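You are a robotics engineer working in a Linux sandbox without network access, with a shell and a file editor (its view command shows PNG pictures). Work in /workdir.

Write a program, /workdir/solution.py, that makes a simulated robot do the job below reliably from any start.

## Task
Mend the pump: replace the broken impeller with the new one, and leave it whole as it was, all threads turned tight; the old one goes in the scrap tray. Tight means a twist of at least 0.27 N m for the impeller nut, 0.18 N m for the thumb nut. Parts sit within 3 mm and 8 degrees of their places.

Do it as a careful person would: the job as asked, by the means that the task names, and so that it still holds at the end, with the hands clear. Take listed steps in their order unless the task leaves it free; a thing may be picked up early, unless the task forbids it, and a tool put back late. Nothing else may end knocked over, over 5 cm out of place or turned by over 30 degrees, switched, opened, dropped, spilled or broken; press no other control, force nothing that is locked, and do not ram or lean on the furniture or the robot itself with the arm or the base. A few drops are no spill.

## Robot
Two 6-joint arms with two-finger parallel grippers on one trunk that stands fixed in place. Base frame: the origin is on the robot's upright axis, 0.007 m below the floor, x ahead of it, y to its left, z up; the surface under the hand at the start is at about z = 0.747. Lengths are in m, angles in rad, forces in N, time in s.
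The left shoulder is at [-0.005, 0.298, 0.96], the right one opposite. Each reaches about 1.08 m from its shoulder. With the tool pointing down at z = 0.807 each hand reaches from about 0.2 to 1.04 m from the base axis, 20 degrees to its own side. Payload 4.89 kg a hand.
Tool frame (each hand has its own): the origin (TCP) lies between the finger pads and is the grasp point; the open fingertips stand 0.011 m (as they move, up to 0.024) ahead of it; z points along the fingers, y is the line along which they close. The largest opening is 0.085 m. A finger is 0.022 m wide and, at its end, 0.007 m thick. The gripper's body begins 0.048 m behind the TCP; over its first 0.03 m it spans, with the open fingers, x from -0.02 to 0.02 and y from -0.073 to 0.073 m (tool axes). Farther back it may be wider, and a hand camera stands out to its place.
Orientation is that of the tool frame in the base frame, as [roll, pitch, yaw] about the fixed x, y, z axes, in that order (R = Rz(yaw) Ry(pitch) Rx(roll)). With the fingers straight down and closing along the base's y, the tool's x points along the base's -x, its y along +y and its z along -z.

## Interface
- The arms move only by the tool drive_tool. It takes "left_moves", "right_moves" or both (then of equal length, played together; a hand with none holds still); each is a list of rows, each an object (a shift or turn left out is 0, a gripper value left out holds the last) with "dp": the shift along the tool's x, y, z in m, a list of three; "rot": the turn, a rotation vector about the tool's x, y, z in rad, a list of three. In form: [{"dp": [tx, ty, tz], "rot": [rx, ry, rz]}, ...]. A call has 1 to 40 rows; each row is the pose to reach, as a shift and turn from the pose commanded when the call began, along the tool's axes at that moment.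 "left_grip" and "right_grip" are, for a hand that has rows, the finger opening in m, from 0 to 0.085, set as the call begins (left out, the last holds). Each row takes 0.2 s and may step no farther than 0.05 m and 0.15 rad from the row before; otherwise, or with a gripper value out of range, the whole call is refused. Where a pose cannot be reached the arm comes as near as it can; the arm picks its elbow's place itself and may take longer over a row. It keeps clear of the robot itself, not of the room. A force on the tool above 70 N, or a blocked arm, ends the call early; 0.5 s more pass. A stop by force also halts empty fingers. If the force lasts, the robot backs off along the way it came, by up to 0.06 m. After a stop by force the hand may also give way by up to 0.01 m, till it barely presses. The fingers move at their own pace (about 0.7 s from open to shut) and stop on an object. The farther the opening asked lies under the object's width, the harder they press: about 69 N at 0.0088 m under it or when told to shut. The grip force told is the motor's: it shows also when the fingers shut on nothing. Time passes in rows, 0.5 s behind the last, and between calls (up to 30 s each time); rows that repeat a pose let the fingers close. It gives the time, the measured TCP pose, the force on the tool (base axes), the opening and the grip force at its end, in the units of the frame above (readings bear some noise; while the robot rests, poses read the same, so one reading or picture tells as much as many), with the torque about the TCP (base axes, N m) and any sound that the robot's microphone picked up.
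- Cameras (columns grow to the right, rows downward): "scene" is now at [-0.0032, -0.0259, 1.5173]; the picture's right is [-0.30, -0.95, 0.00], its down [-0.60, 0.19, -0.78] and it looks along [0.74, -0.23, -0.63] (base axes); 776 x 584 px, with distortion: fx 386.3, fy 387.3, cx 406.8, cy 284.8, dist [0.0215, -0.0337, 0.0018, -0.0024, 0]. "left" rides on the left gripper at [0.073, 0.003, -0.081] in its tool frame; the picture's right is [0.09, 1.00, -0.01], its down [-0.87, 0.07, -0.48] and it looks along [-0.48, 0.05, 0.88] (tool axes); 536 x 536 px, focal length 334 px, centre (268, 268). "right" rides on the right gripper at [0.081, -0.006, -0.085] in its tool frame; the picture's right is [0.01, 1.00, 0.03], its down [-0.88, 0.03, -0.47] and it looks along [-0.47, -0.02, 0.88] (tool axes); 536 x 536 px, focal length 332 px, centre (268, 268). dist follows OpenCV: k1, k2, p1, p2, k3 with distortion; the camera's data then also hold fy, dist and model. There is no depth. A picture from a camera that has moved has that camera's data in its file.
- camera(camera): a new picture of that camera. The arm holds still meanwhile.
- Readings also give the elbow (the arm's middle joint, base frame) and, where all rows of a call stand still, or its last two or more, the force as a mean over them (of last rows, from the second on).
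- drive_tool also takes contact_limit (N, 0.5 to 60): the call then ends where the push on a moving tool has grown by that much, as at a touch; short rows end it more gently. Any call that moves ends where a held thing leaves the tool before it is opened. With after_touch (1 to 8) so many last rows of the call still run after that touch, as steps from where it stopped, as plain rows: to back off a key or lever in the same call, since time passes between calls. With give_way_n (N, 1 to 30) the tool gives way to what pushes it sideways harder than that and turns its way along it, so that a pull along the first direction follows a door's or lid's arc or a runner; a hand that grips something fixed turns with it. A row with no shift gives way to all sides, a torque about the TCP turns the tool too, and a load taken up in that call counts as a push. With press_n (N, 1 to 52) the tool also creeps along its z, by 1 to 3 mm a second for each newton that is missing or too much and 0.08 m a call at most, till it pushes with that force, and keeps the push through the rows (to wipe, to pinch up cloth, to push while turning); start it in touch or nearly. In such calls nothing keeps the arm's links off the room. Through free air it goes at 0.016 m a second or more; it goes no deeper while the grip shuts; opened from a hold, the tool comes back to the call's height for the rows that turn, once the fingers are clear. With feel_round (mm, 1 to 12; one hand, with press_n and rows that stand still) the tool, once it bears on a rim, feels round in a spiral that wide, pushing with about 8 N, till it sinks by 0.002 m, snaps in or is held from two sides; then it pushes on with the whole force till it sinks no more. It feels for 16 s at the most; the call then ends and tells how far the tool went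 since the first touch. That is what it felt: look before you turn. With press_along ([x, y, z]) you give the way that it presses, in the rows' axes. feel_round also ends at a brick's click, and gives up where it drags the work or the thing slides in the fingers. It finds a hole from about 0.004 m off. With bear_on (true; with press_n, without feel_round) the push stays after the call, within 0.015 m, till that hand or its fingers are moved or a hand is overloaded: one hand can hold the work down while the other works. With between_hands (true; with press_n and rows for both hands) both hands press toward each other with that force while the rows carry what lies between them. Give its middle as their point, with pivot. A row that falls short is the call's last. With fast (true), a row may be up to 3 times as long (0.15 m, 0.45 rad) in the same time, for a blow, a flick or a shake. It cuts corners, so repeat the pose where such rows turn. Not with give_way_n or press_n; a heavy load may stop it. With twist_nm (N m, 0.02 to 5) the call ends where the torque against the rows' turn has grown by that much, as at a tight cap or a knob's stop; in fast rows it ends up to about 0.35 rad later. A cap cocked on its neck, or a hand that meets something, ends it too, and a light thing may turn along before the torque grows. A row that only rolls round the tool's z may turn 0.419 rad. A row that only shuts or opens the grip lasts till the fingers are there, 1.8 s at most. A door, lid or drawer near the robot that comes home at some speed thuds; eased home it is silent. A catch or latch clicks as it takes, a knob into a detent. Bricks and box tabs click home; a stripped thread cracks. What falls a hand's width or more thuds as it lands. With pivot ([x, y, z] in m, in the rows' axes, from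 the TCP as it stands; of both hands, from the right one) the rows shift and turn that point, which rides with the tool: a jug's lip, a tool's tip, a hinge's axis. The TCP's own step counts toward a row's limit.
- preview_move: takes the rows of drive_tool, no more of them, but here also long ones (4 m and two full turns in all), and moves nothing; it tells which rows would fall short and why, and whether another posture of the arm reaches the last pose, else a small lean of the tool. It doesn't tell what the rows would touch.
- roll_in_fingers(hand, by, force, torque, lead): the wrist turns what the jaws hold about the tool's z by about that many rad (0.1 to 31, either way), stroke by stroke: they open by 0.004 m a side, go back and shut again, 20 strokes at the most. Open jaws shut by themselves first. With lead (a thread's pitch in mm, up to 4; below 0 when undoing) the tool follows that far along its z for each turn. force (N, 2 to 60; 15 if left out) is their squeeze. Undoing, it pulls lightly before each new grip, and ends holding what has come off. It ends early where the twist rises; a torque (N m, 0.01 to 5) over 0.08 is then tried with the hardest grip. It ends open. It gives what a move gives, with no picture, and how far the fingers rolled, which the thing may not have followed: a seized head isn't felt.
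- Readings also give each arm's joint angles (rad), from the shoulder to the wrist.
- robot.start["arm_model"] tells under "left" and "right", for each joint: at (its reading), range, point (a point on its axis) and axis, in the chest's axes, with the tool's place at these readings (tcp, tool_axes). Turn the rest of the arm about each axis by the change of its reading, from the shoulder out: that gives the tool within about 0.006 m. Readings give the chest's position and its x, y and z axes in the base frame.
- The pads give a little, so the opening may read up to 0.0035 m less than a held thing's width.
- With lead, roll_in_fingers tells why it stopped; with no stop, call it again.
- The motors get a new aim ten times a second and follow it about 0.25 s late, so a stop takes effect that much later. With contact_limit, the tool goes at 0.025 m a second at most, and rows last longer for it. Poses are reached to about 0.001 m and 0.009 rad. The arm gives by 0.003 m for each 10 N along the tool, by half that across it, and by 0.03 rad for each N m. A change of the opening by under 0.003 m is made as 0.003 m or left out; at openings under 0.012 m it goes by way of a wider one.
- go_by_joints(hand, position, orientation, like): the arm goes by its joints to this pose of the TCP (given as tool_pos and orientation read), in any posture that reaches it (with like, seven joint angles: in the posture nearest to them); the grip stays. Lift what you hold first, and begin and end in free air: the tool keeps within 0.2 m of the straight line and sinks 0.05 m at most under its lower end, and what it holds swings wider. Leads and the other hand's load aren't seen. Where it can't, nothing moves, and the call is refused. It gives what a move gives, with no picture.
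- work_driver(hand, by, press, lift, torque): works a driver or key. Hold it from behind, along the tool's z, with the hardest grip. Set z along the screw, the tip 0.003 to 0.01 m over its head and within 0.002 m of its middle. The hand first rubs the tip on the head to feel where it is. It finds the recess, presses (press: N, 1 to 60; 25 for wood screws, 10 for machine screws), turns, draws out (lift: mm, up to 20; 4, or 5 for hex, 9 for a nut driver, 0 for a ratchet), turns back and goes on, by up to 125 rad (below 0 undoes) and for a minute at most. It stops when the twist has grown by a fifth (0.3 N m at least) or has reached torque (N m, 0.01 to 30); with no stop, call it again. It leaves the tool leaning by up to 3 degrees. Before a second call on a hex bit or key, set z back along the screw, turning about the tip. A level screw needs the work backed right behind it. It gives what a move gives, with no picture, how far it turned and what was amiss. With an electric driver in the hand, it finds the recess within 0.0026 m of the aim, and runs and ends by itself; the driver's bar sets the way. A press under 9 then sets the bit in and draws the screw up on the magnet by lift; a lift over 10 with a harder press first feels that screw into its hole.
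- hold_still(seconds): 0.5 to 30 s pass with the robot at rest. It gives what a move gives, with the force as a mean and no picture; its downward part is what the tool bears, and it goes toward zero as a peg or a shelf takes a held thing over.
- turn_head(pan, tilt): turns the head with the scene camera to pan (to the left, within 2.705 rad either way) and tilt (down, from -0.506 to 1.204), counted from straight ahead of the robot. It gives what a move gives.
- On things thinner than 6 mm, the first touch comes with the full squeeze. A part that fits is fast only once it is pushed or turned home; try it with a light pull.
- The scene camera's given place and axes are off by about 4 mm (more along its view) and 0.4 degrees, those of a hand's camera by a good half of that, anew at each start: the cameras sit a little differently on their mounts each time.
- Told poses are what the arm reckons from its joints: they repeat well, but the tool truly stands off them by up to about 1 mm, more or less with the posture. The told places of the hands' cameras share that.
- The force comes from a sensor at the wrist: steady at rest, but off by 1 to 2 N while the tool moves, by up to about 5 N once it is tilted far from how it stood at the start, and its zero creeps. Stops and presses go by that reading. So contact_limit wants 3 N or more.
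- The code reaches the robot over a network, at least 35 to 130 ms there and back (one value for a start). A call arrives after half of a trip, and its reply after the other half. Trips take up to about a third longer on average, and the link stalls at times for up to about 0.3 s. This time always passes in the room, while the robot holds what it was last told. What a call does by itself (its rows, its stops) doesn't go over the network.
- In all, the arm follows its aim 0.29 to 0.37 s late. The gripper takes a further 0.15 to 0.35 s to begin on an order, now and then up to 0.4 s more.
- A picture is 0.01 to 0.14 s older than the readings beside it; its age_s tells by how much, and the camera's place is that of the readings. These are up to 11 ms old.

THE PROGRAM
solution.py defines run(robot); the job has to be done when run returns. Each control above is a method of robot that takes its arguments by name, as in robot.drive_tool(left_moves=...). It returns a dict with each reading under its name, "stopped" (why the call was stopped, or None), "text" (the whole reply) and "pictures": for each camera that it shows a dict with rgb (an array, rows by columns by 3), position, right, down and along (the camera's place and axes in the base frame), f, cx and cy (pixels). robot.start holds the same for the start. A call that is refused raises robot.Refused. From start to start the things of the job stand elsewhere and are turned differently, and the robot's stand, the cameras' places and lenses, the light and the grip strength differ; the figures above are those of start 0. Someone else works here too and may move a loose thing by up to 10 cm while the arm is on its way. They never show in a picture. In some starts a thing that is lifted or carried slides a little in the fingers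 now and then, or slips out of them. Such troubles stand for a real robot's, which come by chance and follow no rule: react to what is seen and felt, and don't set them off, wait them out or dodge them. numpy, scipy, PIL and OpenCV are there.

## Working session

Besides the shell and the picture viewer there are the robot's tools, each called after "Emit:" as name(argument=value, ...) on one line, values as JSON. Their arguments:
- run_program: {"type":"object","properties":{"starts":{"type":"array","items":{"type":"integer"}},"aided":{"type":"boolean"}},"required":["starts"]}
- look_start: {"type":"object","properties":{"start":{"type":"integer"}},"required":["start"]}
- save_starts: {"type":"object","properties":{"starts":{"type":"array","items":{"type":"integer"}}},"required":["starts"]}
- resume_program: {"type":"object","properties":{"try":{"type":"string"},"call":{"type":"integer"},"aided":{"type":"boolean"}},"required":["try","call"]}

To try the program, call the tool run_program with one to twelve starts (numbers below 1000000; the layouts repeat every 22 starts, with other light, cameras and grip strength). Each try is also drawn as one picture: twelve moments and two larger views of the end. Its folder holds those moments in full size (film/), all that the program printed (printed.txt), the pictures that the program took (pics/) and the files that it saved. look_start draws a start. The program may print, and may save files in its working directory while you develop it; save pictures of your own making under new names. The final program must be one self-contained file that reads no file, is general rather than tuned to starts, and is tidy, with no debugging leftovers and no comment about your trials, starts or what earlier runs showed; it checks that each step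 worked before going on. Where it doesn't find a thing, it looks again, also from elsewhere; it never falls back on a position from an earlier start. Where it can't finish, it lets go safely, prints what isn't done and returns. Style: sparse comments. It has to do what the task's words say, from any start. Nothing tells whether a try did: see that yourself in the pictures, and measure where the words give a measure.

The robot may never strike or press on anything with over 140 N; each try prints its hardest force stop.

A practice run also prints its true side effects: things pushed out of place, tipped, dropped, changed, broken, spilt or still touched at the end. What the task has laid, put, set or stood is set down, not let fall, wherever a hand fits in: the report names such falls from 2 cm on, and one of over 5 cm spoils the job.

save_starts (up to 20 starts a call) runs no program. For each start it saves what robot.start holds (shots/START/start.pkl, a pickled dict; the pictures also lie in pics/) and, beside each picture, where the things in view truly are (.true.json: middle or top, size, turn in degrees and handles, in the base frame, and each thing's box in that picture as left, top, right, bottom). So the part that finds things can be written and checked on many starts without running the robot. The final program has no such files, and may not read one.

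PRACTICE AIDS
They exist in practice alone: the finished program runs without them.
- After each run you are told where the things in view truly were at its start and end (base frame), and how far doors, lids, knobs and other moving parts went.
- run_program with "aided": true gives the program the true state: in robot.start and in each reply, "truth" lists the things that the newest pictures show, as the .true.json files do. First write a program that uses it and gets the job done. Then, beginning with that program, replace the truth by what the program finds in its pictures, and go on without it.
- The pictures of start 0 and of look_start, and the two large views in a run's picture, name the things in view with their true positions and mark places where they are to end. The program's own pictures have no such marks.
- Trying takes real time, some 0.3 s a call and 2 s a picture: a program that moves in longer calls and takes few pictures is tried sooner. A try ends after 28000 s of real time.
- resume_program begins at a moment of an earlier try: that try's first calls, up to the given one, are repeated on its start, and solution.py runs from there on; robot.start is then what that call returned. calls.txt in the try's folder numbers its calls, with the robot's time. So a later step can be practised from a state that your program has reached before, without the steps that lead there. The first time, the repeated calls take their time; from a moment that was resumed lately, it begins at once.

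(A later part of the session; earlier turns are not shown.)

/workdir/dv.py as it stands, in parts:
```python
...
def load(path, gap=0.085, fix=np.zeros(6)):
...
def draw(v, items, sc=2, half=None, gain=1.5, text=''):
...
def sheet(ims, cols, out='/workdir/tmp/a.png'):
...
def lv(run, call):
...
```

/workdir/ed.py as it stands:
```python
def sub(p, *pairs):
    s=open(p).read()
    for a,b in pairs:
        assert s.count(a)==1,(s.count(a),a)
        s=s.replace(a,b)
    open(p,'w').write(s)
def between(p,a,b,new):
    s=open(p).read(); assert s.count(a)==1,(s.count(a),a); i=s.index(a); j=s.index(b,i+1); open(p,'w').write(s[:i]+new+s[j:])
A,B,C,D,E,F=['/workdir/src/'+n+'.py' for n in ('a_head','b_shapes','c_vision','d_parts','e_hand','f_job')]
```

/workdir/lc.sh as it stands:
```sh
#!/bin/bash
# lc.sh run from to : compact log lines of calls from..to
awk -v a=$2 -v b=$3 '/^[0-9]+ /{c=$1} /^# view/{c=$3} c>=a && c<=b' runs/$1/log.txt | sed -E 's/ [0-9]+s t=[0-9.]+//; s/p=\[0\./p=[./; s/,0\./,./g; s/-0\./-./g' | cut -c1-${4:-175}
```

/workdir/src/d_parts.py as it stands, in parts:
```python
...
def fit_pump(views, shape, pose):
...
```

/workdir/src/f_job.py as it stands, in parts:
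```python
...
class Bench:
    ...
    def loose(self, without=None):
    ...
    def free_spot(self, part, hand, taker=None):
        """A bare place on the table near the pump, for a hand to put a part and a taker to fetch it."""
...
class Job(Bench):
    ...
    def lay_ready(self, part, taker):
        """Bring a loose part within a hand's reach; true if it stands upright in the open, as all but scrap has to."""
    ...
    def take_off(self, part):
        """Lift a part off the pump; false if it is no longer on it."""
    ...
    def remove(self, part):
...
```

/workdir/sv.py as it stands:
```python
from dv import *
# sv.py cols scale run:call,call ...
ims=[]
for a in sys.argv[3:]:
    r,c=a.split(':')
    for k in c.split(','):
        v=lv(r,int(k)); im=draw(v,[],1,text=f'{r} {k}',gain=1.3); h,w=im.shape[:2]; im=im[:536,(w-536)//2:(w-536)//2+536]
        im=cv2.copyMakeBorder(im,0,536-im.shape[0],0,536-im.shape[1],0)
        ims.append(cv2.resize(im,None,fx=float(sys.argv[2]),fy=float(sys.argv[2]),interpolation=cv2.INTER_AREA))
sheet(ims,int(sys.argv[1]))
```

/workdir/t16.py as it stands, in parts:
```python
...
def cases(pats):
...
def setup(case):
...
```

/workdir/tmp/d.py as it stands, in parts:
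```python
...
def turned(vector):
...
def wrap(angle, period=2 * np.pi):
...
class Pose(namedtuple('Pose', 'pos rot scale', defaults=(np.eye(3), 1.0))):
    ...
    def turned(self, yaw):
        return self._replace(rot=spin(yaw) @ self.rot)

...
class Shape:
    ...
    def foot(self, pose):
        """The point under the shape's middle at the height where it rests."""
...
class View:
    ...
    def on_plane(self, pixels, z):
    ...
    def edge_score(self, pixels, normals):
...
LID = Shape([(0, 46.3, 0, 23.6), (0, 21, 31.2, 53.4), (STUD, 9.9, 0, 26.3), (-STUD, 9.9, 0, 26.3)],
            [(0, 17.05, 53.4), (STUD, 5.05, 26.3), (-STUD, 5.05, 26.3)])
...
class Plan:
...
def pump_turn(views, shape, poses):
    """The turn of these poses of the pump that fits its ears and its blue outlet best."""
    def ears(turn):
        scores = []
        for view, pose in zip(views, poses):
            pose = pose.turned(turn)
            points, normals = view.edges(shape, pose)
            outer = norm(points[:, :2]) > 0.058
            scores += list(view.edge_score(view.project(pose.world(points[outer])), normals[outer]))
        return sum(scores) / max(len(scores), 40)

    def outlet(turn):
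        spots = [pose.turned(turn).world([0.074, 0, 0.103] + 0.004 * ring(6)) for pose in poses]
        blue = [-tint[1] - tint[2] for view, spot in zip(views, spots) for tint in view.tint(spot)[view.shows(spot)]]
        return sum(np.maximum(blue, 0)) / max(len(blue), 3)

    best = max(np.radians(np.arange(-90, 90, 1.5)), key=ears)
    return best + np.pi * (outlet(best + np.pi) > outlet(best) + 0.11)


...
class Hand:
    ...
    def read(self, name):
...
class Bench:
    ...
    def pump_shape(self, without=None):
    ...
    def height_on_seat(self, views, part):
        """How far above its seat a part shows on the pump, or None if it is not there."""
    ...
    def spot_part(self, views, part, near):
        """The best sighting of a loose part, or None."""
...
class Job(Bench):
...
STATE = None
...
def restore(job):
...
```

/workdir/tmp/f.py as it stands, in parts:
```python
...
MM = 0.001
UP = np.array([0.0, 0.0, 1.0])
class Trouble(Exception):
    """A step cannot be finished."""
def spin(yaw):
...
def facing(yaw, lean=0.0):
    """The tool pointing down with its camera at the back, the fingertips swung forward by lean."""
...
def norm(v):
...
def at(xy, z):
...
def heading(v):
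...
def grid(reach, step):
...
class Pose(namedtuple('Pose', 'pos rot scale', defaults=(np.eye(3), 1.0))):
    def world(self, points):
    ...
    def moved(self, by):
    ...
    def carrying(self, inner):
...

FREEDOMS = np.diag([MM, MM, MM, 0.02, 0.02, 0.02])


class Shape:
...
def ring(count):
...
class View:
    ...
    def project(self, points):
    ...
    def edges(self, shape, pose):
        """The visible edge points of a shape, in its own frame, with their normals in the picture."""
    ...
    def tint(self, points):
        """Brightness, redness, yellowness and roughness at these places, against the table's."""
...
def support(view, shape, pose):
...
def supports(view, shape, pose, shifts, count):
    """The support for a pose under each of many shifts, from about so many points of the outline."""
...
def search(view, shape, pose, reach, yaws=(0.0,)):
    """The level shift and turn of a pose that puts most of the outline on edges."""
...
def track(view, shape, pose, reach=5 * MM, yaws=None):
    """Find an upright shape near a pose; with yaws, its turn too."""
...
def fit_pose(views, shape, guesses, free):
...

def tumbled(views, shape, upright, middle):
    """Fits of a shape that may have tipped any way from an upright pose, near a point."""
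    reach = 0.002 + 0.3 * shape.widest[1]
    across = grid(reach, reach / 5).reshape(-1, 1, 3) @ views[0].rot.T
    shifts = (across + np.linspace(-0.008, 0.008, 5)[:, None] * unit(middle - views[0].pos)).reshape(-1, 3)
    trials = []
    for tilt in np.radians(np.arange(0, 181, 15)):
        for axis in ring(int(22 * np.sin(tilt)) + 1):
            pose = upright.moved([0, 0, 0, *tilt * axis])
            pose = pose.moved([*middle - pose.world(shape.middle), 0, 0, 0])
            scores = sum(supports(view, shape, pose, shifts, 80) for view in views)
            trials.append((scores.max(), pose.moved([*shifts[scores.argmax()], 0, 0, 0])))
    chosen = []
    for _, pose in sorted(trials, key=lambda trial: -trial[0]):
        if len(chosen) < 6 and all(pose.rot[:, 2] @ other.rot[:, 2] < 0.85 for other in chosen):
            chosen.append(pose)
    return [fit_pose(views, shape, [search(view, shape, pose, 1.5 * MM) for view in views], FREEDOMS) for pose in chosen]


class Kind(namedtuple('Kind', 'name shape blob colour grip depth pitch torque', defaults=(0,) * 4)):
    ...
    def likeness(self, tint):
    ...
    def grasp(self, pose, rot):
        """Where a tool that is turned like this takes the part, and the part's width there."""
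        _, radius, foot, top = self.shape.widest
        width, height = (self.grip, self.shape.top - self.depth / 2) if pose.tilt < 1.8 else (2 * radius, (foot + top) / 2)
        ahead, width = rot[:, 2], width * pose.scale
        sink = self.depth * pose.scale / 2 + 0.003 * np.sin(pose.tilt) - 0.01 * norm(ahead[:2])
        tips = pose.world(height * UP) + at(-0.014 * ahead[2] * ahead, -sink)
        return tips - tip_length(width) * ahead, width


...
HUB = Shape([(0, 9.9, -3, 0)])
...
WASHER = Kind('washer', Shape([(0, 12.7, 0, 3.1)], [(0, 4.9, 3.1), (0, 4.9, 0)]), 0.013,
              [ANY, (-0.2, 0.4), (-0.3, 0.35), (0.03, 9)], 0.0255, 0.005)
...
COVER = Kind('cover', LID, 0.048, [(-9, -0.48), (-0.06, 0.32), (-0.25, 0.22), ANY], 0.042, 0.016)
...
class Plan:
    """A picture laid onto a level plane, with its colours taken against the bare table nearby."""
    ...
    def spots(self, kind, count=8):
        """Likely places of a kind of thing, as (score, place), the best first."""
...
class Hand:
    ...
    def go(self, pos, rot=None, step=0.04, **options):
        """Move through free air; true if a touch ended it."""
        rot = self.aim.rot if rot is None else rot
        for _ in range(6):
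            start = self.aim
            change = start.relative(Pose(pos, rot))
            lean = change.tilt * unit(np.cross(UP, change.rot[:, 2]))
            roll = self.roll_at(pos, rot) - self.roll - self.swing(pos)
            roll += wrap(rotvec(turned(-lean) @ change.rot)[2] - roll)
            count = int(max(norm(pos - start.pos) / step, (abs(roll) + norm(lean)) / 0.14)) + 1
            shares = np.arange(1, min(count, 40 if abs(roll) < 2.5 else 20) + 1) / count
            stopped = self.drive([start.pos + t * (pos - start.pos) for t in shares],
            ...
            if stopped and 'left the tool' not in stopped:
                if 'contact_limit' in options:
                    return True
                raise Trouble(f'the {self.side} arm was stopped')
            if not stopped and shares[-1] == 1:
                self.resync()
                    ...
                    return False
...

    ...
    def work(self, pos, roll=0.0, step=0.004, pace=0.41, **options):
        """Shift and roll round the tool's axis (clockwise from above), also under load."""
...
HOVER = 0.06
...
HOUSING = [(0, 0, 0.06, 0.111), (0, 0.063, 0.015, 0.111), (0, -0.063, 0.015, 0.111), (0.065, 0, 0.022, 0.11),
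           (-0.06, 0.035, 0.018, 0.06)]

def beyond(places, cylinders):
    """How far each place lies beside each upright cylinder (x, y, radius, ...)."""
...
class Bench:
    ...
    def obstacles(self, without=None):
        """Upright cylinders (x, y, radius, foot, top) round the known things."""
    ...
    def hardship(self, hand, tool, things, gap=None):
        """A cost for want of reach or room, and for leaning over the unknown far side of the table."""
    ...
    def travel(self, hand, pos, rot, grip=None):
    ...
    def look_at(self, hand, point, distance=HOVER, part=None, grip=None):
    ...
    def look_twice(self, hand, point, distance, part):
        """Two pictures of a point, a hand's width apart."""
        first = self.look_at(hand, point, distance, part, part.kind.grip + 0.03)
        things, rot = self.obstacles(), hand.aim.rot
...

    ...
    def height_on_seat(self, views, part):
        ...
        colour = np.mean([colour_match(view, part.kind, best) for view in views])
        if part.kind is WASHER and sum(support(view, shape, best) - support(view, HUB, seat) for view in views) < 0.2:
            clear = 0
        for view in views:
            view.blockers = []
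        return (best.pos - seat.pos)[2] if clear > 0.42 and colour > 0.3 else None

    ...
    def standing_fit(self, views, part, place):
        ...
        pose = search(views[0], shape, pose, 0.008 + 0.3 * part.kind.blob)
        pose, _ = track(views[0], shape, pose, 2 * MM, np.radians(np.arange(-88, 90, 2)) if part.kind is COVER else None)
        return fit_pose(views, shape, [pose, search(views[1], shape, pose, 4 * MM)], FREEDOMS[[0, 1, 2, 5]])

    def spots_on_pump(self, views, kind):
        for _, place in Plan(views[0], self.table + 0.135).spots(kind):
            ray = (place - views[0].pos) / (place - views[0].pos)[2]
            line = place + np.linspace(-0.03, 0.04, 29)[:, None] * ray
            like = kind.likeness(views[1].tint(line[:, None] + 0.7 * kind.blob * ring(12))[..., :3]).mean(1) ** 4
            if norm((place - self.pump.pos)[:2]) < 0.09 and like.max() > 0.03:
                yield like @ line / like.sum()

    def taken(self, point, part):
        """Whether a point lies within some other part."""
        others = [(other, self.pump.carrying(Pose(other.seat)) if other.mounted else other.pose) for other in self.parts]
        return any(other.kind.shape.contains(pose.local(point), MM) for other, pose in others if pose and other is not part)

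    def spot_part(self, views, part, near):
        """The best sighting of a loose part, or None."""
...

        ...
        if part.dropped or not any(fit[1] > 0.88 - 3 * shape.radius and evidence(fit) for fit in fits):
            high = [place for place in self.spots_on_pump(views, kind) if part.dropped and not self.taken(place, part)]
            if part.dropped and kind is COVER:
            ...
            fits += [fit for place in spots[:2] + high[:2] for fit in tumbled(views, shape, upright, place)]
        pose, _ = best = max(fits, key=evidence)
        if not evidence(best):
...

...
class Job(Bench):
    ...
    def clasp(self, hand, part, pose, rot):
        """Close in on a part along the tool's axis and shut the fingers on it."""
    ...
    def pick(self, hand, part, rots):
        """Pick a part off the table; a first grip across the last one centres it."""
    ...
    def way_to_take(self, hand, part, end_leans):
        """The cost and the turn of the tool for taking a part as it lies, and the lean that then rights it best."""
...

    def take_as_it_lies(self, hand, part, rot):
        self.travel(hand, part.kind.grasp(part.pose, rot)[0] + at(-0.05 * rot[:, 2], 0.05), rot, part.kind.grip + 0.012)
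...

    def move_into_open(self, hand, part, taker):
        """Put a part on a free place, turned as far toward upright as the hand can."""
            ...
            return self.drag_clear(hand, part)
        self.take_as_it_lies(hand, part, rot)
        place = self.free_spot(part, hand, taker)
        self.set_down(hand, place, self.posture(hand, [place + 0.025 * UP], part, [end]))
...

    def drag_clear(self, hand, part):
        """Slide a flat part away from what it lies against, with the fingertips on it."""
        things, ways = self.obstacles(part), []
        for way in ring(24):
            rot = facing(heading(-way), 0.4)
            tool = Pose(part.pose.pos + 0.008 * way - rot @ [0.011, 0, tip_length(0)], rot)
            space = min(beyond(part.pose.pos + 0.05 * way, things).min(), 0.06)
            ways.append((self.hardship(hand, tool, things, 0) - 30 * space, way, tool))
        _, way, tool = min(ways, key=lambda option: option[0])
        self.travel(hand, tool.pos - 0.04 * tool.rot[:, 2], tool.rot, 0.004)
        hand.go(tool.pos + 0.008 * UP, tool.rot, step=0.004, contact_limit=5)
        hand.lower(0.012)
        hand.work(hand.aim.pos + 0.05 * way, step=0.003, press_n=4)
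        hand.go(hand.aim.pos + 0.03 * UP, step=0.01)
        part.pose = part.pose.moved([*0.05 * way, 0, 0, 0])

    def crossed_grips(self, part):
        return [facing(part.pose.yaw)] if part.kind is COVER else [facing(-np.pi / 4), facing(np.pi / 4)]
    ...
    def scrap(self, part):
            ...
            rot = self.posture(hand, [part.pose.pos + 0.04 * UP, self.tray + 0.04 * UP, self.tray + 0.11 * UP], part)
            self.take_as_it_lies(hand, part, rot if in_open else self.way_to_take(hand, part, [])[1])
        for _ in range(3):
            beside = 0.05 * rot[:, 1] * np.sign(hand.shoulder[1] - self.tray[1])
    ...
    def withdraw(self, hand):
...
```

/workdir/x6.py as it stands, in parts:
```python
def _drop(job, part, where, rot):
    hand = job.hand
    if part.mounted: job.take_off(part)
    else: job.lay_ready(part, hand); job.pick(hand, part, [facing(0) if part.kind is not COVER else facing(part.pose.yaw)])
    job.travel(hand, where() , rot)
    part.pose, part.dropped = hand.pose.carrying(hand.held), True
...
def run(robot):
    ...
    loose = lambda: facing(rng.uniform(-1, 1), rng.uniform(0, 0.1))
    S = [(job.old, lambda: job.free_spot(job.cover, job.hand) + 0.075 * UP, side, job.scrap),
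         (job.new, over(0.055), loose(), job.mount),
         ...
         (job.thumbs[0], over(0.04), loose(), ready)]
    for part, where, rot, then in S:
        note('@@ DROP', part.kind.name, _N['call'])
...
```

```bash
cd /workdir && ./lc.sh 032_start66 405 411 200; ./lc.sh 032_start71 397 406 200; ./lc.sh 032_start74 374 384 200; ./lc.sh 032_start72 465 471 200; ./lc.sh 032_start72 489 494 200; grep -h "^# touch" runs/032_start{66,71,74,72}/log.txt | tr '\n' ' '; python3 sv.py 4 0.75 032_start71:395,410 032_start68:514,516 032_start72:463,465 032_start75:793 032_start73:1145
```

```text
# view 405 right
#   cand washer [[1,97,100],[179,97,100],[0,97,100],[0,97,100],[178,96,98]] [905.8,-394.7,744.8] [-.019,.008,1.000]
# way 0.000 0.000 0 0
406 take_as_it_lies.travel.go r p=[.9052,-.4447,.9499] e=[-3,-2,1] z=[0,1] roll=-.19 F=[0.5,.3,.4] Tz=-.01 g=0.0556 gf=0.0
407 take_as_it_lies.travel.go r p=[.9053,-.3947,.9495] e=[2,1,-3] z=[0,-2] roll=-.13 F=[0.7,.1,-.2] Tz=0.01 g=0.0375 gf=0.0
408 take_as_it_lies.travel.go r p=[.9052,-.3952,.8181] e=[1,-4,-2] z=[0,1] roll=-.13 F=[0.9,-.1,-.1] Tz=0.02 g=0.0375 gf=0.1
409 pick.clasp.go r p=[.9051,-.395,.7798] e=[0,-2,5] z=[0,-2] roll=-.13 F=[-.9,.7,3.0] Tz=-.02 g=0.0343 gf=0.1
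410 pick.clasp.go r p=[.905,-.3951,.7787] e=[-1,-2,0] z=[0,0] roll=-.13 F=[0.0,.5,.3] Tz=0.02 g=0.0343 gf=0.0
      > stopped in row 3 (right hand): the force on the tool changed by as much as was asked; the commanded pose now lies on the row's line, as far along as the tool got
# HITCH the fingers landed on the washer
411 let_go.withdraw.go r p=[.9049,-.395,.809] e=[-2,-1,3] z=[0,0] roll=-.13 F=[0.9,.3,.2] Tz=-.01 g=0.0343 gf=0.0
# view 397 right
#   cand washer [[0,92,91],[0,91,89],[124,53,0],[30,56,0],[61,64,0]] [735.8,-92.8,742.6] [0.000,.000,1.000]
# way 9.27 0.785 0 0
398 drag_clear.travel.go r p=[.7678,-.1344,.9516] e=[-2,-2,0] z=[154,251] roll=-.84 F=[-.1,2.2,1.0] Tz=-.03 g=0.0559 gf=0.1
399 drag_clear.travel.go r p=[.7201,-.1082,.9508] e=[-1,0,-8] z=[284,273] roll=-.56 F=[0.5,2.2,1.2] Tz=-.01 g=0.0031 gf=0.1
400 drag_clear.travel.go r p=[.7199,-.108,.8042] e=[-3,2,-7] z=[278,274] roll=-.56 F=[0.2,2.2,1.5] Tz=0.0 g=0.0031 gf=0.1
401 move_into_open.drag_clear.go r p=[.7316,-.0969,.777] e=[4,3,9] z=[275,276] roll=-.56 F=[0.3,2.1,1.4] Tz=-.01 g=0.0031 gf=0.1
402 drag_clear.lower.go r p=[.7314,-.0969,.7712] e=[0,1,0] z=[275,276] roll=-.56 F=[0.4,1.7,2.0] Tz=0.03 g=0.0031 gf=0.1
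      > stopped in row 7 (right hand): the force on the tool changed by as much as was asked; the commanded pose now lies on the row's line, as far along as the tool got
403 move_into_open.drag_clear.work r p=[.7005,-.1289,.7681] e=[0,0,0] z=[282,281] roll=-.60 F=[4.7,7.7,12.2] Tz=-.03 g=0.0031 gf=0.1
404 move_into_open.drag_clear.go r p=[.6983,-.1304,.7938] e=[-22,-15,-43] z=[274,275] roll=-.60 F=[0.3,1.8,.9] Tz=0.0 g=0.0031 gf=0.1
405 look_at.travel.go r p=[.6984,-.1303,.9515] e=[1,1,-1] z=[274,274] roll=-.60 F=[-.4,1.7,.8] Tz=-.02 g=0.0031 gf=0.1
406 look_at.travel.go r p=[.7013,-.1272,.9516] e=[3,2,0] z=[2,-1] roll=0.04 F=[-.3,.2,.7] Tz=0.01 g=0.0559 gf=0.1
# view 374 right
#   cand washer [[0,94,94],[0,93,94],[179,93,94],[1,93,92],[76,61,0]] [590.2,-201.5,739.1] [0.000,.000,1.000]
# way 10.6 0.000 0 0
375 drag_clear.travel.go r p=[.5849,-.2581,.9516] e=[-10,0,4] z=[358,154] roll=-.39 F=[0.1,.3,-1.3] Tz=-.02 g=0.0561 gf=0.1
376 drag_clear.travel.go r p=[.5672,-.2078,.9508] e=[2,1,-4] z=[379,100] roll=-.12 F=[0.6,.0,-1.1] Tz=-.02 g=0.005 gf=0.0
377 drag_clear.travel.go r p=[.5667,-.2082,.8032] e=[-3,-3,-3] z=[379,100] roll=-.12 F=[0.6,.3,-.5] Tz=-.01 g=0.005 gf=0.0
378 move_into_open.drag_clear.go r p=[.5824,-.204,.7747] e=[4,-1,0] z=[376,103] roll=-.13 F=[0.0,.2,-.7] Tz=-.02 g=0.005 gf=0.0
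379 drag_clear.lower.go r p=[.5823,-.204,.7695] e=[1,-1,0] z=[376,103] roll=-.13 F=[0.1,.7,-.6] Tz=-.05 g=0.0043 gf=0.7
      > stopped in row 7 (right hand): the force on the tool changed by as much as was asked; the commanded pose now lies on the row's line, as far along as the tool got
380 move_into_open.drag_clear.work r p=[.5375,-.2158,.769] e=[0,0,0] z=[379,109] roll=-.14 F=[3.1,1.2,10.6] Tz=-.02 g=0.0 gf=53.2
381 move_into_open.drag_clear.go r p=[.5363,-.2161,.7885] e=[-12,-3,0] z=[372,103] roll=-.14 F=[0.2,.3,-1.4] Tz=0.0 g=0.004 gf=0.1
      > stopped in row 4 (right hand): the held thing left the tool; the commanded pose is now the measured one
382 move_into_open.drag_clear.go r p=[.5362,-.2165,.7986] e=[-13,-7,-4] z=[372,103] roll=-.14 F=[0.2,.3,-1.5] Tz=-.01 g=0.004 gf=0.0
383 look_at.travel.go r p=[.5358,-.2163,.9517] e=[-10,-1,5] z=[374,103] roll=-.14 F=[0.6,.1,-1.0] Tz=-.04 g=0.004 gf=0.0
384 look_at.travel.go r p=[.5407,-.215,.9513] e=[0,0,1] z=[0,-2] roll=0.14 F=[0.5,-.5,-.2] Tz=-.02 g=0.0554 gf=0.0
# view 465 right
#   cand impeller nut [[172,90,133],[0,93,96],[3,92,95],[0,92,95],[44,84,69]] [684.3,-95.4,742.7] [0.141,-.030,-.990]
# way 7.12 0.051 0.250 -1.000
466 take_as_it_lies.travel.go r p=[.6735,-.1442,.9467] e=[-4,-1,-2] z=[-1,4] roll=0.42 F=[0.4,-.5,-1.3] Tz=-.01 g=0.0548 gf=0.1
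467 take_as_it_lies.travel.go r p=[.6689,-.0956,.9472] e=[3,5,3] z=[243,10] roll=0.26 F=[-.1,.7,.2] Tz=-.03 g=0.0368 gf=0.1
468 take_as_it_lies.travel.go r p=[.6686,-.0967,.8221] e=[0,-6,-2] z=[249,11] roll=0.26 F=[0.2,.3,.5] Tz=0.03 g=0.0368 gf=0.0
469 pick.clasp.go r p=[.6761,-.096,.7914] e=[1,-3,0] z=[249,11] roll=0.26 F=[-.5,.2,1.5] Tz=0.02 g=0.034 gf=0.0
470 pick.clasp.go r p=[.6766,-.096,.7864] e=[-7,-2,-2] z=[247,12] roll=0.25 F=[0.8,.0,.5] Tz=0.01 g=0.034 gf=0.0
      > stopped in row 4 (right hand): the force on the tool changed by as much as was asked; the commanded pose now lies on the row's line, as far along as the tool got
# HITCH the fingers landed on the impeller nut
471 let_go.withdraw.go r p=[.6772,-.0952,.8165] e=[-1,6,-1] z=[248,13] roll=0.25 F=[-.2,.6,.4] Tz=-.03 g=0.034 gf=0.1
489 pick.clasp.go r p=[.6683,-.0981,.7908] e=[2,9,6] z=[462,119] roll=0.04 F=[0.4,.9,1.3] Tz=-.03 g=0.034 gf=0.2
490 clasp.settle.go r p=[.6688,-.0992,.7897] e=[7,-2,-5] z=[462,119] roll=0.04 F=[0.2,1.1,1.1] Tz=-.05 g=0.034 gf=0.1
491 clasp.settle.go r p=[.6681,-.0985,.7909] e=[0,5,7] z=[471,121] roll=0.05 F=[0.0,.6,1.4] Tz=-.01 g=0.034 gf=0.2
492 clasp.settle.go r p=[.6679,-.0993,.7896] e=[-2,-3,-6] z=[471,121] roll=0.04 F=[0.2,.8,1.5] Tz=-.04 g=0.034 gf=0.1
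493 pick.clasp.go r p=[.6693,-.0989,.7864] e=[-5,-2,-3] z=[469,116] roll=0.04 F=[0.6,.7,1.6] Tz=-.02 g=0.034 gf=0.0
      > stopped in row 4 (right hand): the force on the tool changed by as much as was asked; the commanded pose now lies on the row's line, as far along as the tool got
# HITCH the fingers landed on the impeller nut
494 let_go.withdraw.go r p=[.67,-.0989,.8168] e=[2,-2,1] z=[462,118] roll=0.04 F=[0.2,.3,.9] Tz=0.0 g=0.034 gf=0.1
# touch 746.3 # touch 911.8 # touch 741.7 # touch 898.1 # touch 740.3 # touch 897.7 # touch 745.6 # touch 899.0 
```

View /workdir/tmp/a.png

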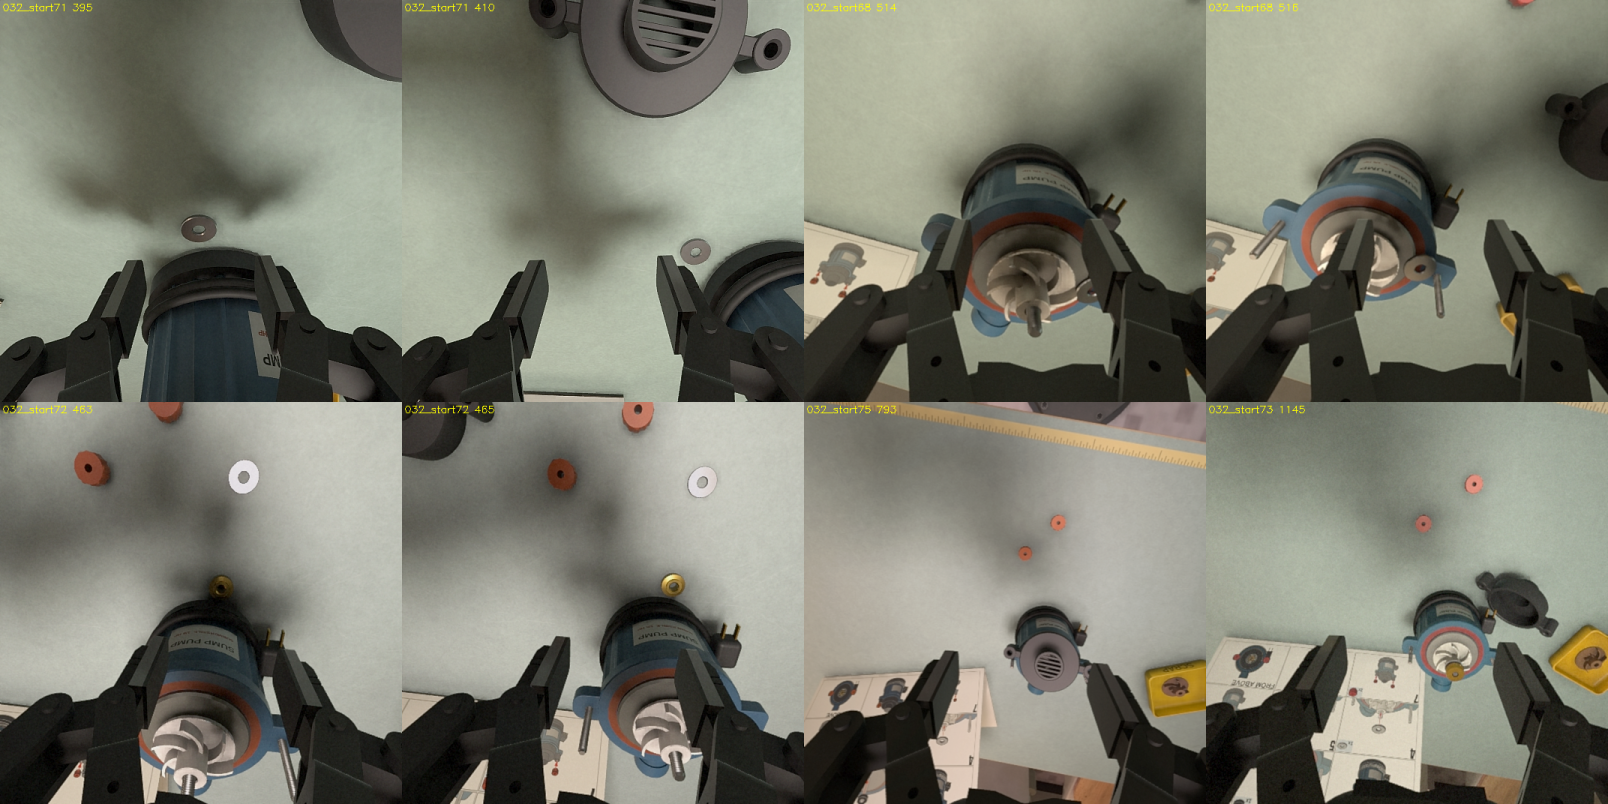

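```bash
cd /workdir && sed -n 13,60p dv.py | cut -c1-220; cat > t22.py <<'E'
from dv import *
ims=[]
for r,cs in (('032_start72',(463,465)),('032_start68',(514,516)),('028_start55',(542,544)),('032_start74',(372,374))):
    P=Pose(*pickle.load(open(f'runs/{r}/'+sorted([f for f in os.listdir(f'runs/{r}') if f.startswith('drop')] or ['state11.pkl'])[-1],'rb'))['pump'])
    for c in cs:
        v=lv(r,c); im=draw(v,[],1,text=f'{r} {c}',gain=1.5)
        for x,y,rad,h in [(-0.06,0.035,0.018,0.06),(0,0,0.06,0.03)]:
            for z,col in ((0,(0,255,0)),(h,(0,255,255))):
                cv2.polylines(im,[v.project(P.world([x,y,z]+rad/P.scale*ring(30))).astype(np.int32)],True,col)
        ims.append(cv2.resize(im,None,fx=.75,fy=.75,interpolation=cv2.INTER_AREA))
sheet(ims,4)
E
python3 t22.py
```

```text
    v = View(pic, fix, Pose(c.world(c0.local(np.array(S[side+'_tool_pos']))), c.rot @ c0.rot.T @ R0), gap); v.raw = pic['rgb']
    return v
def draw(v, items, sc=2, half=None, gain=1.5, text=''):
    im = np.clip(255*(v.raw[..., ::-1]/255.)**(1/gain), 0, 255).astype(np.uint8)
    im = cv2.resize(im, None, fx=sc, fy=sc, interpolation=cv2.INTER_CUBIC)
    allp = []
    for shape, pose in items:
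        p, n = v.edges(shape, pose)
        px = (v.project(pose.world(p))+0.5)*sc-0.5; allp.append(px)
        for u in px: cv2.circle(im, tuple(np.round(u*16).astype(int)), 12, (0,255,0), -1, cv2.LINE_AA, 4)
    if half:
        a = np.vstack(allp); c = ((a.min(0)+a.max(0))/2).astype(int) if len(a) else np.array(im.shape[1::-1])//2
        im = cv2.copyMakeBorder(im, half, half, half, half, 0)[c[1]:c[1]+2*half, c[0]:c[0]+2*half].copy()
    cv2.putText(im, text, (3, 14), 0, 0.45, (0,255,255), 1)
    return im
def sheet(ims, cols, out='/workdir/tmp/a.png'):
    ims = list(ims)
    while len(ims) % cols: ims.append(ims[0]*0)
    cv2.imwrite(out, np.vstack([np.hstack(ims[i:i+cols]) for i in range(0, len(ims), cols)]))
def lv(run, call):
    run = glob.glob(f'/workdir/runs/{run}')[0]
    P = sorted(glob.glob(run+'/v[0-9]*.pkl')); f = f'{run}/v{call:04d}.pkl'; d = pickle.load(open(f, 'rb'))
    I = sorted(glob.glob(run+'/pics/*.png'), key=lambda x: int(os.path.basename(x).split('_')[0]))[-len(P):]
    d['pic']['rgb'] = cv2.imread(I[P.index(f)])[..., ::-1].copy()
    v = View(d['pic'], d.get('fix', np.zeros(6)), Pose(d['p'], d['R']) if 'p' in d else None, d.get('gap', .085)); v.truth = d.get('truth'); v.raw = d['pic']['rgb']; v.d = d; v.file = I[P.index(f)]
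    return v
def calls(run): return [int(f[-8:-4]) for f in sorted(glob.glob(f'/workdir/runs/{run}/v[0-9]*.pkl'))]
```

View /workdir/tmp/a.png

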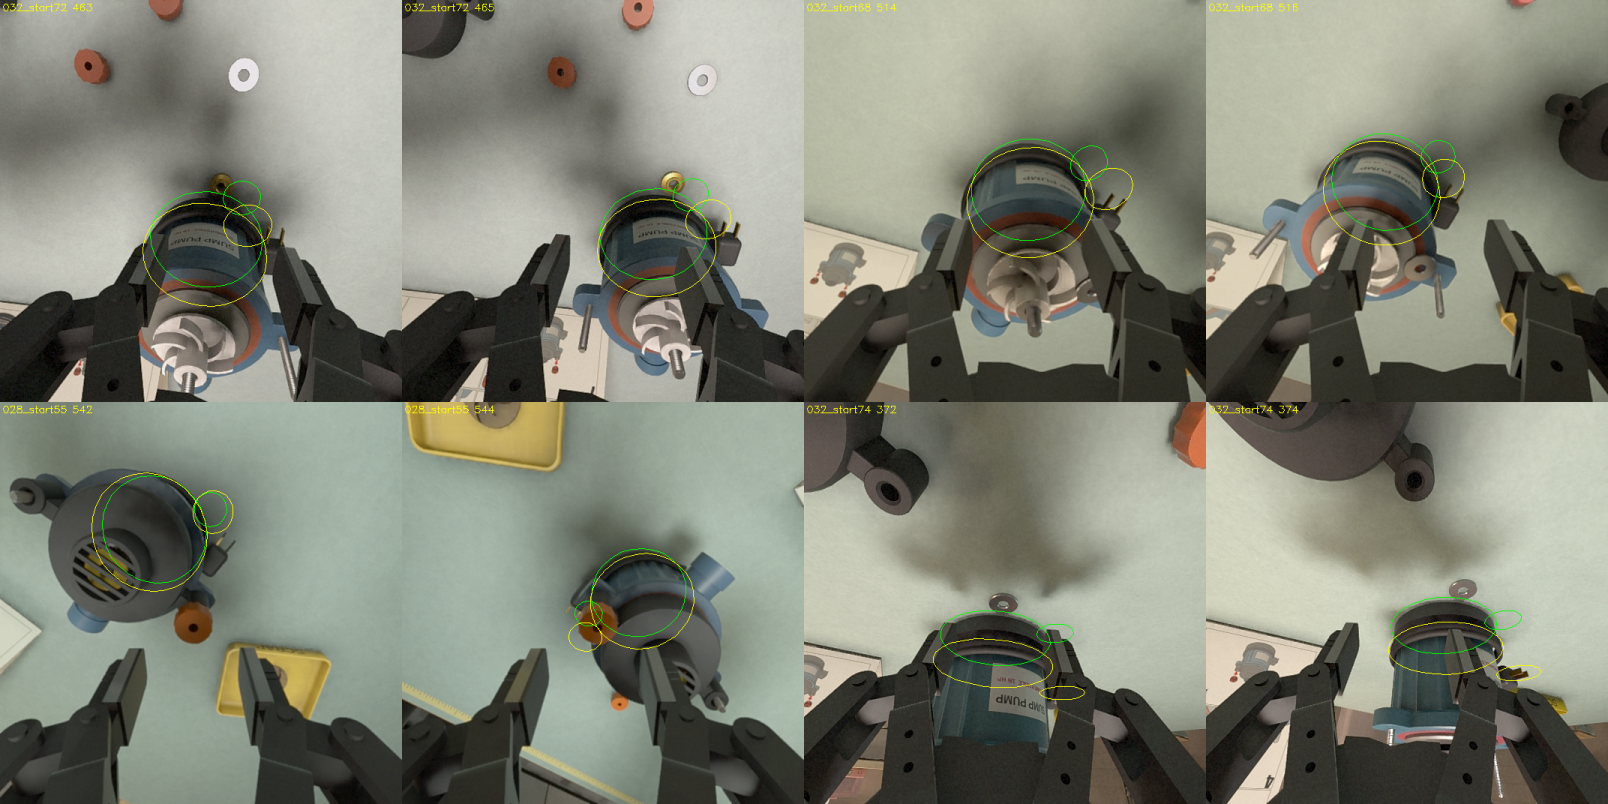

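```bash
cd /workdir && python3 - <<'E'
from dv import *
obs=[('032_start72',465,(437,333)),('028_start55',542,(288,207)),('032_start68',516,(321,283)),('032_start68',514,(403,283))]
O=[]
for r,c,px in obs:
    P=Pose(*pickle.load(open(f'runs/{r}/'+sorted([f for f in os.listdir(f'runs/{r}') if f.startswith('drop')] or ['state11.pkl'])[-1],'rb'))['pump']); O.append((lv(r,c),P,px))
s=least_squares(lambda x:np.concatenate([v.project(P.world(x))-px for v,P,px in O]),[-.04,.05,.05]); print(s.x.round(3),s.fun.round(1))
E
cat t17.py | head -50
```

```text
[-0.03   0.063  0.046] [-5.5 -9.  -1.  -2.5  3.8 -1.8 -0.  13.9]
import pickle,numpy as np
Z=pickle.load(open('tmp/z.pkl','rb'))
for name in ('washer','thumb nut','impeller nut','new impeller','broken impeller'):
    for true in (True,False):
        L=[next(o for o in O if o['true']==true) for c,n,O in Z if c[2]==name and any(o['true']==true for o in O)]
        if L: print(name,true,len(L),' '.join(f"{k}:{np.percentile([o[k] for o in L],[0,10,50,90,100]).round(2 if k!='e' else 0).tolist()}".replace(' ','') for k in ('e','q','op','iso','sup')))
print('weak true')
for c,n,O in Z:
    o=next((o for o in O if o['true']),None)
    if o and (o['sup']<0.4 or o['e']<75 or abs(o['tilt']-o['tt'][0])>14 and c[2]!='washer'): print(c[0][-2:],c[1][1],c[2][:6],O[0]['true'],' '.join(f'{k}={o[k]:.2f}' for k in ('e','q','op','iso','sup','tilt','d')),o['tt'])
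print('false best')
for c,n,O in Z:
    o=next((o for o in O if c[2]!='washer' or o['op']>0.45),None)
    if o and not o['true'] and o['e']>50: print(c[0][-2:],c[1][1],c[2][:6],n,' '.join(f'{k}={o[k]:.2f}' for k in ('e','q','op','iso','sup','tilt','d','far')))
```

```bash
cd /workdir && python3 - <<'E'
from ed import *
sub(E,
("""        for _ in range(6):
            start = self.aim
""","""        for attempt in range(6):
            start = self.aim
"""),
("""                if 'contact_limit' in options:
                    return True
                raise Trouble(f'the {self.side} arm was stopped')
""","""                if 'contact_limit' not in options:
                    raise Trouble(f'the {self.side} arm was stopped')
                if attempt or norm(self.aim.pos - start.pos) > 2.5 * MM:
                    return True
"""),
('''"""Move through free air; true if a touch ended it."""''','''"""Move through free air; true if a touch ended it. A touch right at the outset has to be felt twice."""'''))
sub(D,
("""        tips = pose.world(height * UP) + at(-0.014 * ahead[2] * ahead, -sink)
""","""        forward = 0.008 / max(norm(ahead[:2]), 0.2) if self is WASHER else -0.014 * ahead[2]
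        tips = pose.world(height * UP) + at(forward * ahead, -sink)
"""))
sub(F,("(-0.06, 0.035, 0.018, 0.06)]","(-0.038, 0.063, 0.022, 0.058)]"),
("first = self.look_at(hand, point, distance, part, part.kind.grip + 0.03)","first = self.look_at(hand, point, distance, part, 0.085 if distance > HOVER else part.kind.grip + 0.03)"),
("""        if part.kind is WASHER and sum(support(view, shape, best) - support(view, HUB, seat) for view in views) < 0.2:
            clear = 0
""","""        if part.kind is WASHER and sum(support(view, shape, best) - support(view, HUB, seat) for view in views) < 0.2:
            clear = 0
        if part.kind is COVER and abs(best_turn(views, shape, best)) > 0.1:
            clear = 0
"""),
("pose, _ = track(views[0], shape, pose, 2 * MM, np.radians(np.arange(-88, 90, 2)) if part.kind is COVER else None)","pose, _ = track(views[0], shape, pose, 2 * MM, HALF_TURN if part.kind is COVER else None)"),
)
between(F,"    def spots_on_pump(self, views, kind):","    def taken(self, point, part):",'''    def spots_on_pump(self, views, kind):
        """Where the middle of a part that fell on the pump may be, by its outline and then by its colour."""
        above, across = self.pump.carrying(Pose(0.16 * UP)), grid(0.07, 1.5 * MM).reshape(-1, 3)
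        shifts = across[norm(across) > 0.033 - kind.shape.radius] - np.arange(0.01, 0.05, 0.005)[:, None, None] * UP
        scores = [sum(supports(view, kind.shape, above, level, 80) for view in views) for level in shifts]
        yield above.world(kind.shape.middle) + shifts.reshape(-1, 3)[np.argmax(scores)]
        for _, place in Plan(views[0], self.table + 0.135).spots(kind):
            ray = (place - views[0].pos) / (place - views[0].pos)[2]
            line = place + np.linspace(-0.03, 0.04, 29)[:, None] * ray
            like = kind.likeness(views[1].tint(line[:, None] + 0.7 * kind.blob * ring(12))[..., :3]).mean(1) ** 4
            if norm((place - self.pump.pos)[:2]) < 0.09 and like.max() > 0.03:
                yield like @ line / like.sum()

''')
between(F,"            high = [place for place in self.spots_on_pump(views, kind)","        pose, _ = best = max(fits, key=evidence)",'''            middles = spots[:2]
            if part.dropped:
                middles += [place for place in self.spots_on_pump(views, kind) if not self.taken(place, part)][:3]
            if part.pose:
                middles.append(part.pose.world(shape.middle))
            fits += [fit for middle in middles for fit in tumbled(views, shape, self.pump, middle)]
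''')
between(F,"    def drag_clear(self, hand, part):","    def crossed_grips(self, part):",'''    def drag_clear(self, hand, part):
        """Slide a flat part away from what it lies against, nipped by the corners of the fingers."""
        def cost(way):
            rot = facing(heading(-way), 0.45)
            goal, width = part.kind.grasp(part.pose, rot)
            space = min(beyond(part.pose.pos + way, things).min(), 0.06)
            return self.hardship(hand, Pose(goal, rot), things, width + 0.009) - 30 * space

        things = self.obstacles(part)
        way = min(0.06 * ring(24), key=cost)
        self.close_in(hand, part, facing(heading(-way), 0.45))
        self.clasp(hand, part, part.pose, hand.aim.rot)
        hand.work(hand.aim.pos + way + MM * UP)
        part.pose = part.pose.moved([*way, 0, 0, 0])
        self.withdraw(hand)

''')
between(F,"    def take_as_it_lies(self, hand, part, rot):","    def move_into_open(self, hand, part, taker):",'''    def close_in(self, hand, part, rot):
        goal, width = part.kind.grasp(part.pose, rot)
        self.travel(hand, goal + at(-0.05 * rot[:, 2], 0.05), rot, width + 0.012)

''')
sub(F,("        self.take_as_it_lies(hand, part, rot)\n","        self.close_in(hand, part, rot)\n        self.pick(hand, part, [rot])\n"),
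("            self.take_as_it_lies(hand, part, rot if in_open else self.way_to_take(hand, part, [])[1])\n",
"""            taking = rot if in_open else self.way_to_take(hand, part, [])[1]
            self.close_in(hand, part, taking)
            self.pick(hand, part, [taking])
"""))
sub(C,('''def tumbled(views, shape, upright, middle):''','''def best_turn(views, shape, pose):
    """The turn of a pose round its own axis that puts most of the outline on edges."""
    def score(turn):
        return sum(support(view, shape, pose._replace(rot=pose.rot @ spin(turn))) for view in views)

    return max(HALF_TURN, key=score) if shape.cylinders[:, 0].any() else 0.0


def tumbled(views, shape, upright, middle):'''),
("""    return [fit_pose(views, shape, [search(view, shape, pose, 1.5 * MM) for view in views], FREEDOMS) for pose in chosen]
""","""    for pose in chosen:
        pose, _ = fit = fit_pose(views, shape, [search(view, shape, pose, 1.5 * MM) for view in views], FREEDOMS)
        turn = best_turn(views, shape, pose)
        yield fit_pose(views, shape, [pose._replace(rot=pose.rot @ spin(turn))] * len(views), FREEDOMS) if turn else fit
"""))
sub(B,("FREEDOMS = np.diag([MM, MM, MM, 0.02, 0.02, 0.02])\n","FREEDOMS = np.diag([MM, MM, MM, 0.02, 0.02, 0.02])\nHALF_TURN = np.radians(np.arange(-88, 92, 2))\n"))
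E
python3 build.py --final --out tmp/f.py && python3 chk.py tmp/f.py | grep -v 'unused local'; head -24 t16.py | cut -c1-260
```

```text
1547 lines
unused globals {'run', 'side'}
unused methods/attrs set()
unknown self attrs {'scale', 'name', 'blob', 'shape', 'depth', 'pitch', 'colour', '_replace'}
long 1285 126
import dv, pickle, glob, re, sys
exec(open('/workdir/tmp/d.py').read())
from multiprocessing import Pool
note=lambda *a:None
dv.View,dv.Pose=View,Pose
class R:
    start=pickle.load(open('/workdir/shots/1/start.pkl','rb'))
def cases(pats):
    for d in sum((sorted(glob.glob('runs/'+p)) for p in pats),[]):
        S=sorted((pickle.load(open(f,'rb'))['call'],f) for f in glob.glob(d+'/state*.pkl')+glob.glob(d+'/drop*.pkl')); vs=[]; n=0
        for l in open(d+'/log.txt'):
            if l.startswith('# view'): vs.append(int(l.split()[2]))
            m=re.match(r'#   cand (.*?) \[',l)
            if m and not ('start39' in d and 400<vs[-1]<702): yield d[5:],vs[-2:],m[1],[f for c,f in S if c<vs[-1]][-1]
def setup(case):
    global STATE
    r,cs,name,f=case; STATE=_b64.b64encode(open(f,'rb').read()); j=restore(Job(R))
    part=max([p for p in j.parts if p.kind.name==name and not p.mounted] or [p for p in j.parts if p.kind.name==name],key=lambda p:p.dropped); part.mounted=False
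    if name=='thumb nut':
        for p in j.thumbs: p.pose=None
    views=[dv.lv(r,c) for c in cs]
    for v in views: v.blockers=[(j.pump_shape(part).plus(MOTOR,np.zeros(3)),j.pump)]
    return j,part,views
def one(case):
```

```bash
cd /workdir && python3 - <<'E'
from ed import *
sub(B,("return self._replace(rot=spin(yaw) @ self.rot)","return self._replace(rot=self.rot @ spin(yaw))"),
("np.arange(-88, 92, 2)","np.arange(-90, 90, 1.5)"))
between(C,"def best_turn(views, shape, pose):","def tumbled(",'''def ear_turn(views, shape, poses):
    """The turn of these poses round their own axes that fits the ears of the pump or its cover best."""
    def score(turn):
        scores = []
        for view, pose in zip(views, poses):
            pose = pose.turned(turn)
            points, normals = view.edges(shape, pose)
            outer = norm(points[:, :2]) > 0.058
            scores += list(view.edge_score(view.project(pose.world(points[outer])), normals[outer]))
        return sum(scores) / max(len(scores), 40)

    return max(HALF_TURN, key=score) if shape.radius > 0.058 else 0.0


''')
sub(C,("""        turn = best_turn(views, shape, pose)
        yield fit_pose(views, shape, [pose._replace(rot=pose.rot @ spin(turn))] * len(views), FREEDOMS) if turn else fit
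""","""        turn = ear_turn(views, shape, [pose] * len(views))
        yield fit_pose(views, shape, [pose.turned(turn)] * len(views), FREEDOMS) if turn else fit
"""))
between(D,"    def ears(turn):","    def outlet(turn):","")
sub(D,("    best = max(np.radians(np.arange(-90, 90, 1.5)), key=ears)\n","    best = ear_turn(views, shape, poses)\n"))
sub(F,("""        if part.kind is WASHER and sum(support(view, shape, best) - support(view, HUB, seat) for view in views) < 0.2:
            clear = 0
        if part.kind is COVER and abs(best_turn(views, shape, best)) > 0.1:
            clear = 0
""","""        bare_hub = part.kind is WASHER and max(scores) < 0.2 + sum(support(view, HUB, seat) for view in views)
        if bare_hub or abs(ear_turn(views, shape, [best] * len(views))) > 0.1:
            clear = 0
"""))
E
python3 build.py --out tmp/d.py; cat > t23.py <<'E'
exec(open('t16.py').read().split('def one(case)')[0])
import time
def seat(a):
    global STATE
    cv2.setNumThreads(1)
    d,cs,f=a; STATE=_b64.b64encode(open(f,'rb').read()); j=restore(Job(R)); views=[dv.lv(d[5:],c) for c in cs]
    j.cover.mounted=True; j.pump,q=fit_pump(views,j.pump_shape(),j.pump)
    for v in views: v.blockers=[(j.pump_shape(j.cover),j.pump)]
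    return round(np.degrees(ear_turn(views,LID,[j.pump.carrying(Pose(j.cover.seat))]*2))), j.height_on_seat(views,j.cover) is not None
def seats():
    for d in sorted(glob.glob('runs/02[478]*')):
        S=sorted((pickle.load(open(f,'rb'))['call'],f) for f in glob.glob(d+'/state*.pkl')); vs=[]
        for l in open(d+'/log.txt'):
            if l.startswith('# view'): vs.append(int(l.split()[2]))
            if l.startswith('# seat cover'): yield d,vs[-2:],[f for c,f in S if c<vs[-1]][-1]
def one(case):
    cv2.setNumThreads(1); j,part,views=setup(case); t0=time.time()
    p=j.spot_part(views,part,views[0].on_plane(views[0].centre,j.table)[0])
    T=[t for v in views for t in v.truth or [] if case[2] in t['name']]
    f=p and part.kind.shape.foot(p); e=max(x[1] for x in _LAST['fits'])
    return f"{case[0][-2:]}/{case[1][1]} {case[2][:6]} {time.time()-t0:.0f}s "+(f"e{e:.0f} t{np.degrees(p.tilt):.0f}" if p else '-')+(f" T{T[0]['tilt']}"+(f" d{1000*norm((f-T[0]['centre'])[:2]):.0f}"+(f" yaw{wrap(np.degrees(p.yaw)-T[0]['yaw']-90,180):.0f}" if case[2]=='cover' else '') if p else '') if T else '')
if __name__=='__main__':
    P=Pool(4); r=P.map(seat,list(seats())); print([a if b else (a,b) for a,b in r])
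    C=[c for c in cases(['032_start68','032_start73','032_start74','032_start75']) if (c[0][-2:],c[1][1]) in [('68',507),('68',511),('68',516),('68',552),('73',808),('73',813),('73',881),('74',519),('74',529),('74',533),('75',504),('75',559),('75',577),('75',721),('75',725),('75',785),('75',789),('75',793),('75',797),('75',805)]]
    print(*P.map(one,C,1),sep=' | ')
E
time python3 t23.py
```

```text
1626 lines
[0, 0, 0, 0, 0, 0, 0, 0, 0, 0, 0, 0, 0, 0, 0, 0, 0, 0, 0, 0, 0, 0, 0, 0, 0, 0, 0, 0, 0, 0, 0, 0, 0, 0, 0, 0, 0, 0, 0, 0, 0, 0, 0, 0, 0, (-9, False), 0, 0, 0, 0, 0, 0, 0, 0, 0, 0]
68/507 washer 23s e86 t12 T168 d1 | 68/511 washer 23s e80 t12 T168 d1 | 68/516 washer 17s - T168 | 68/552 washer 15s - T168 | 73/808 washer 22s e102 t0 T0 d1 | 73/813 washer 9s e86 t0 T0 d0 | 73/881 impell 25s e107 t178 T179 d1 | 74/519 washer 25s e27 t0 | 74/529 washer 18s e32 t15 | 74/533 washer 22s e27 t0 | 75/504 washer 19s e98 t0 T180 d1 | 75/559 impell 16s - T0 | 75/577 impell 10s e95 t19 T0 d2 | 75/721 cover 72s e213 t21 T26 d2 yaw-0 | 75/725 cover 72s e305 t28 T26 d1 yaw1 | 75/785 cover 73s e109 t29 T26 d1 yaw1 | 75/789 cover 69s e228 t155 T26 d13 yaw-0 | 75/793 cover 52s e223 t46 T26 d2 yaw2 | 75/797 cover 54s e55 t144 T26 d14 yaw-4 | 75/805 cover 48s e72 t28 T26 d2 yaw-1
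real	4m11.274s
user	8m9.706s
sys	0m2.671s
```

```bash
cd /workdir && python3 - <<'E'
s=open('x6.py').read()
a=s.index("    S = [(job.old"); b=s.index("    for part, where, rot, then in S")
s=s[:a]+'''    S = [(job.cover, lambda: job.pump.pos + [0, 0, 0.24], facing(job.pump.yaw + rng.uniform(0.3, 1.4)), ready),
         (job.old, lambda: job.free_spot(job.cover, job.hand) + 0.06 * UP, facing(1.5 * np.sign(job.hand.shoulder[1]), -1.25), job.scrap),
         (job.washer, lambda: job.pump.pos + spin(rng.uniform(2.6, 3.9)) @ [0.078, 0, 0.19], facing(0), ready),
         (job.nut, lambda: job.pump.pos + spin(rng.uniform(2.6, 3.9)) @ [0.072, 0, 0.19], facing(0), ready),
         (job.washer, lambda: job.pump.pos + spin(rng.uniform(-2, 2)) @ [0.095, 0, 0.19], facing(0), ready),
         (job.cover, lambda: over(0.01)() + 0.03 * UP, facing(job.pump.yaw), job.mount),
         (job.thumbs[0], over(0.04), loose(), ready),
         (job.thumbs[1], lambda: job.pump.world(job.thumbs[1].peg) + [0.003, 0, 0.06], facing(0), ready)]
'''+s[b:]
s=s.replace("    if part.mounted: job.take_off(part)\n","    if part.mounted:\n        job.remove(part); job.lay_ready(part, hand); job.close_in(hand, part, facing(0, 0.5)); job.pick(hand, part, [facing(0, 0.5)])\n")
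open('x7.py','w').write(s)
E
python3 build.py --extra x7.py
```

```text
1672 lines
```

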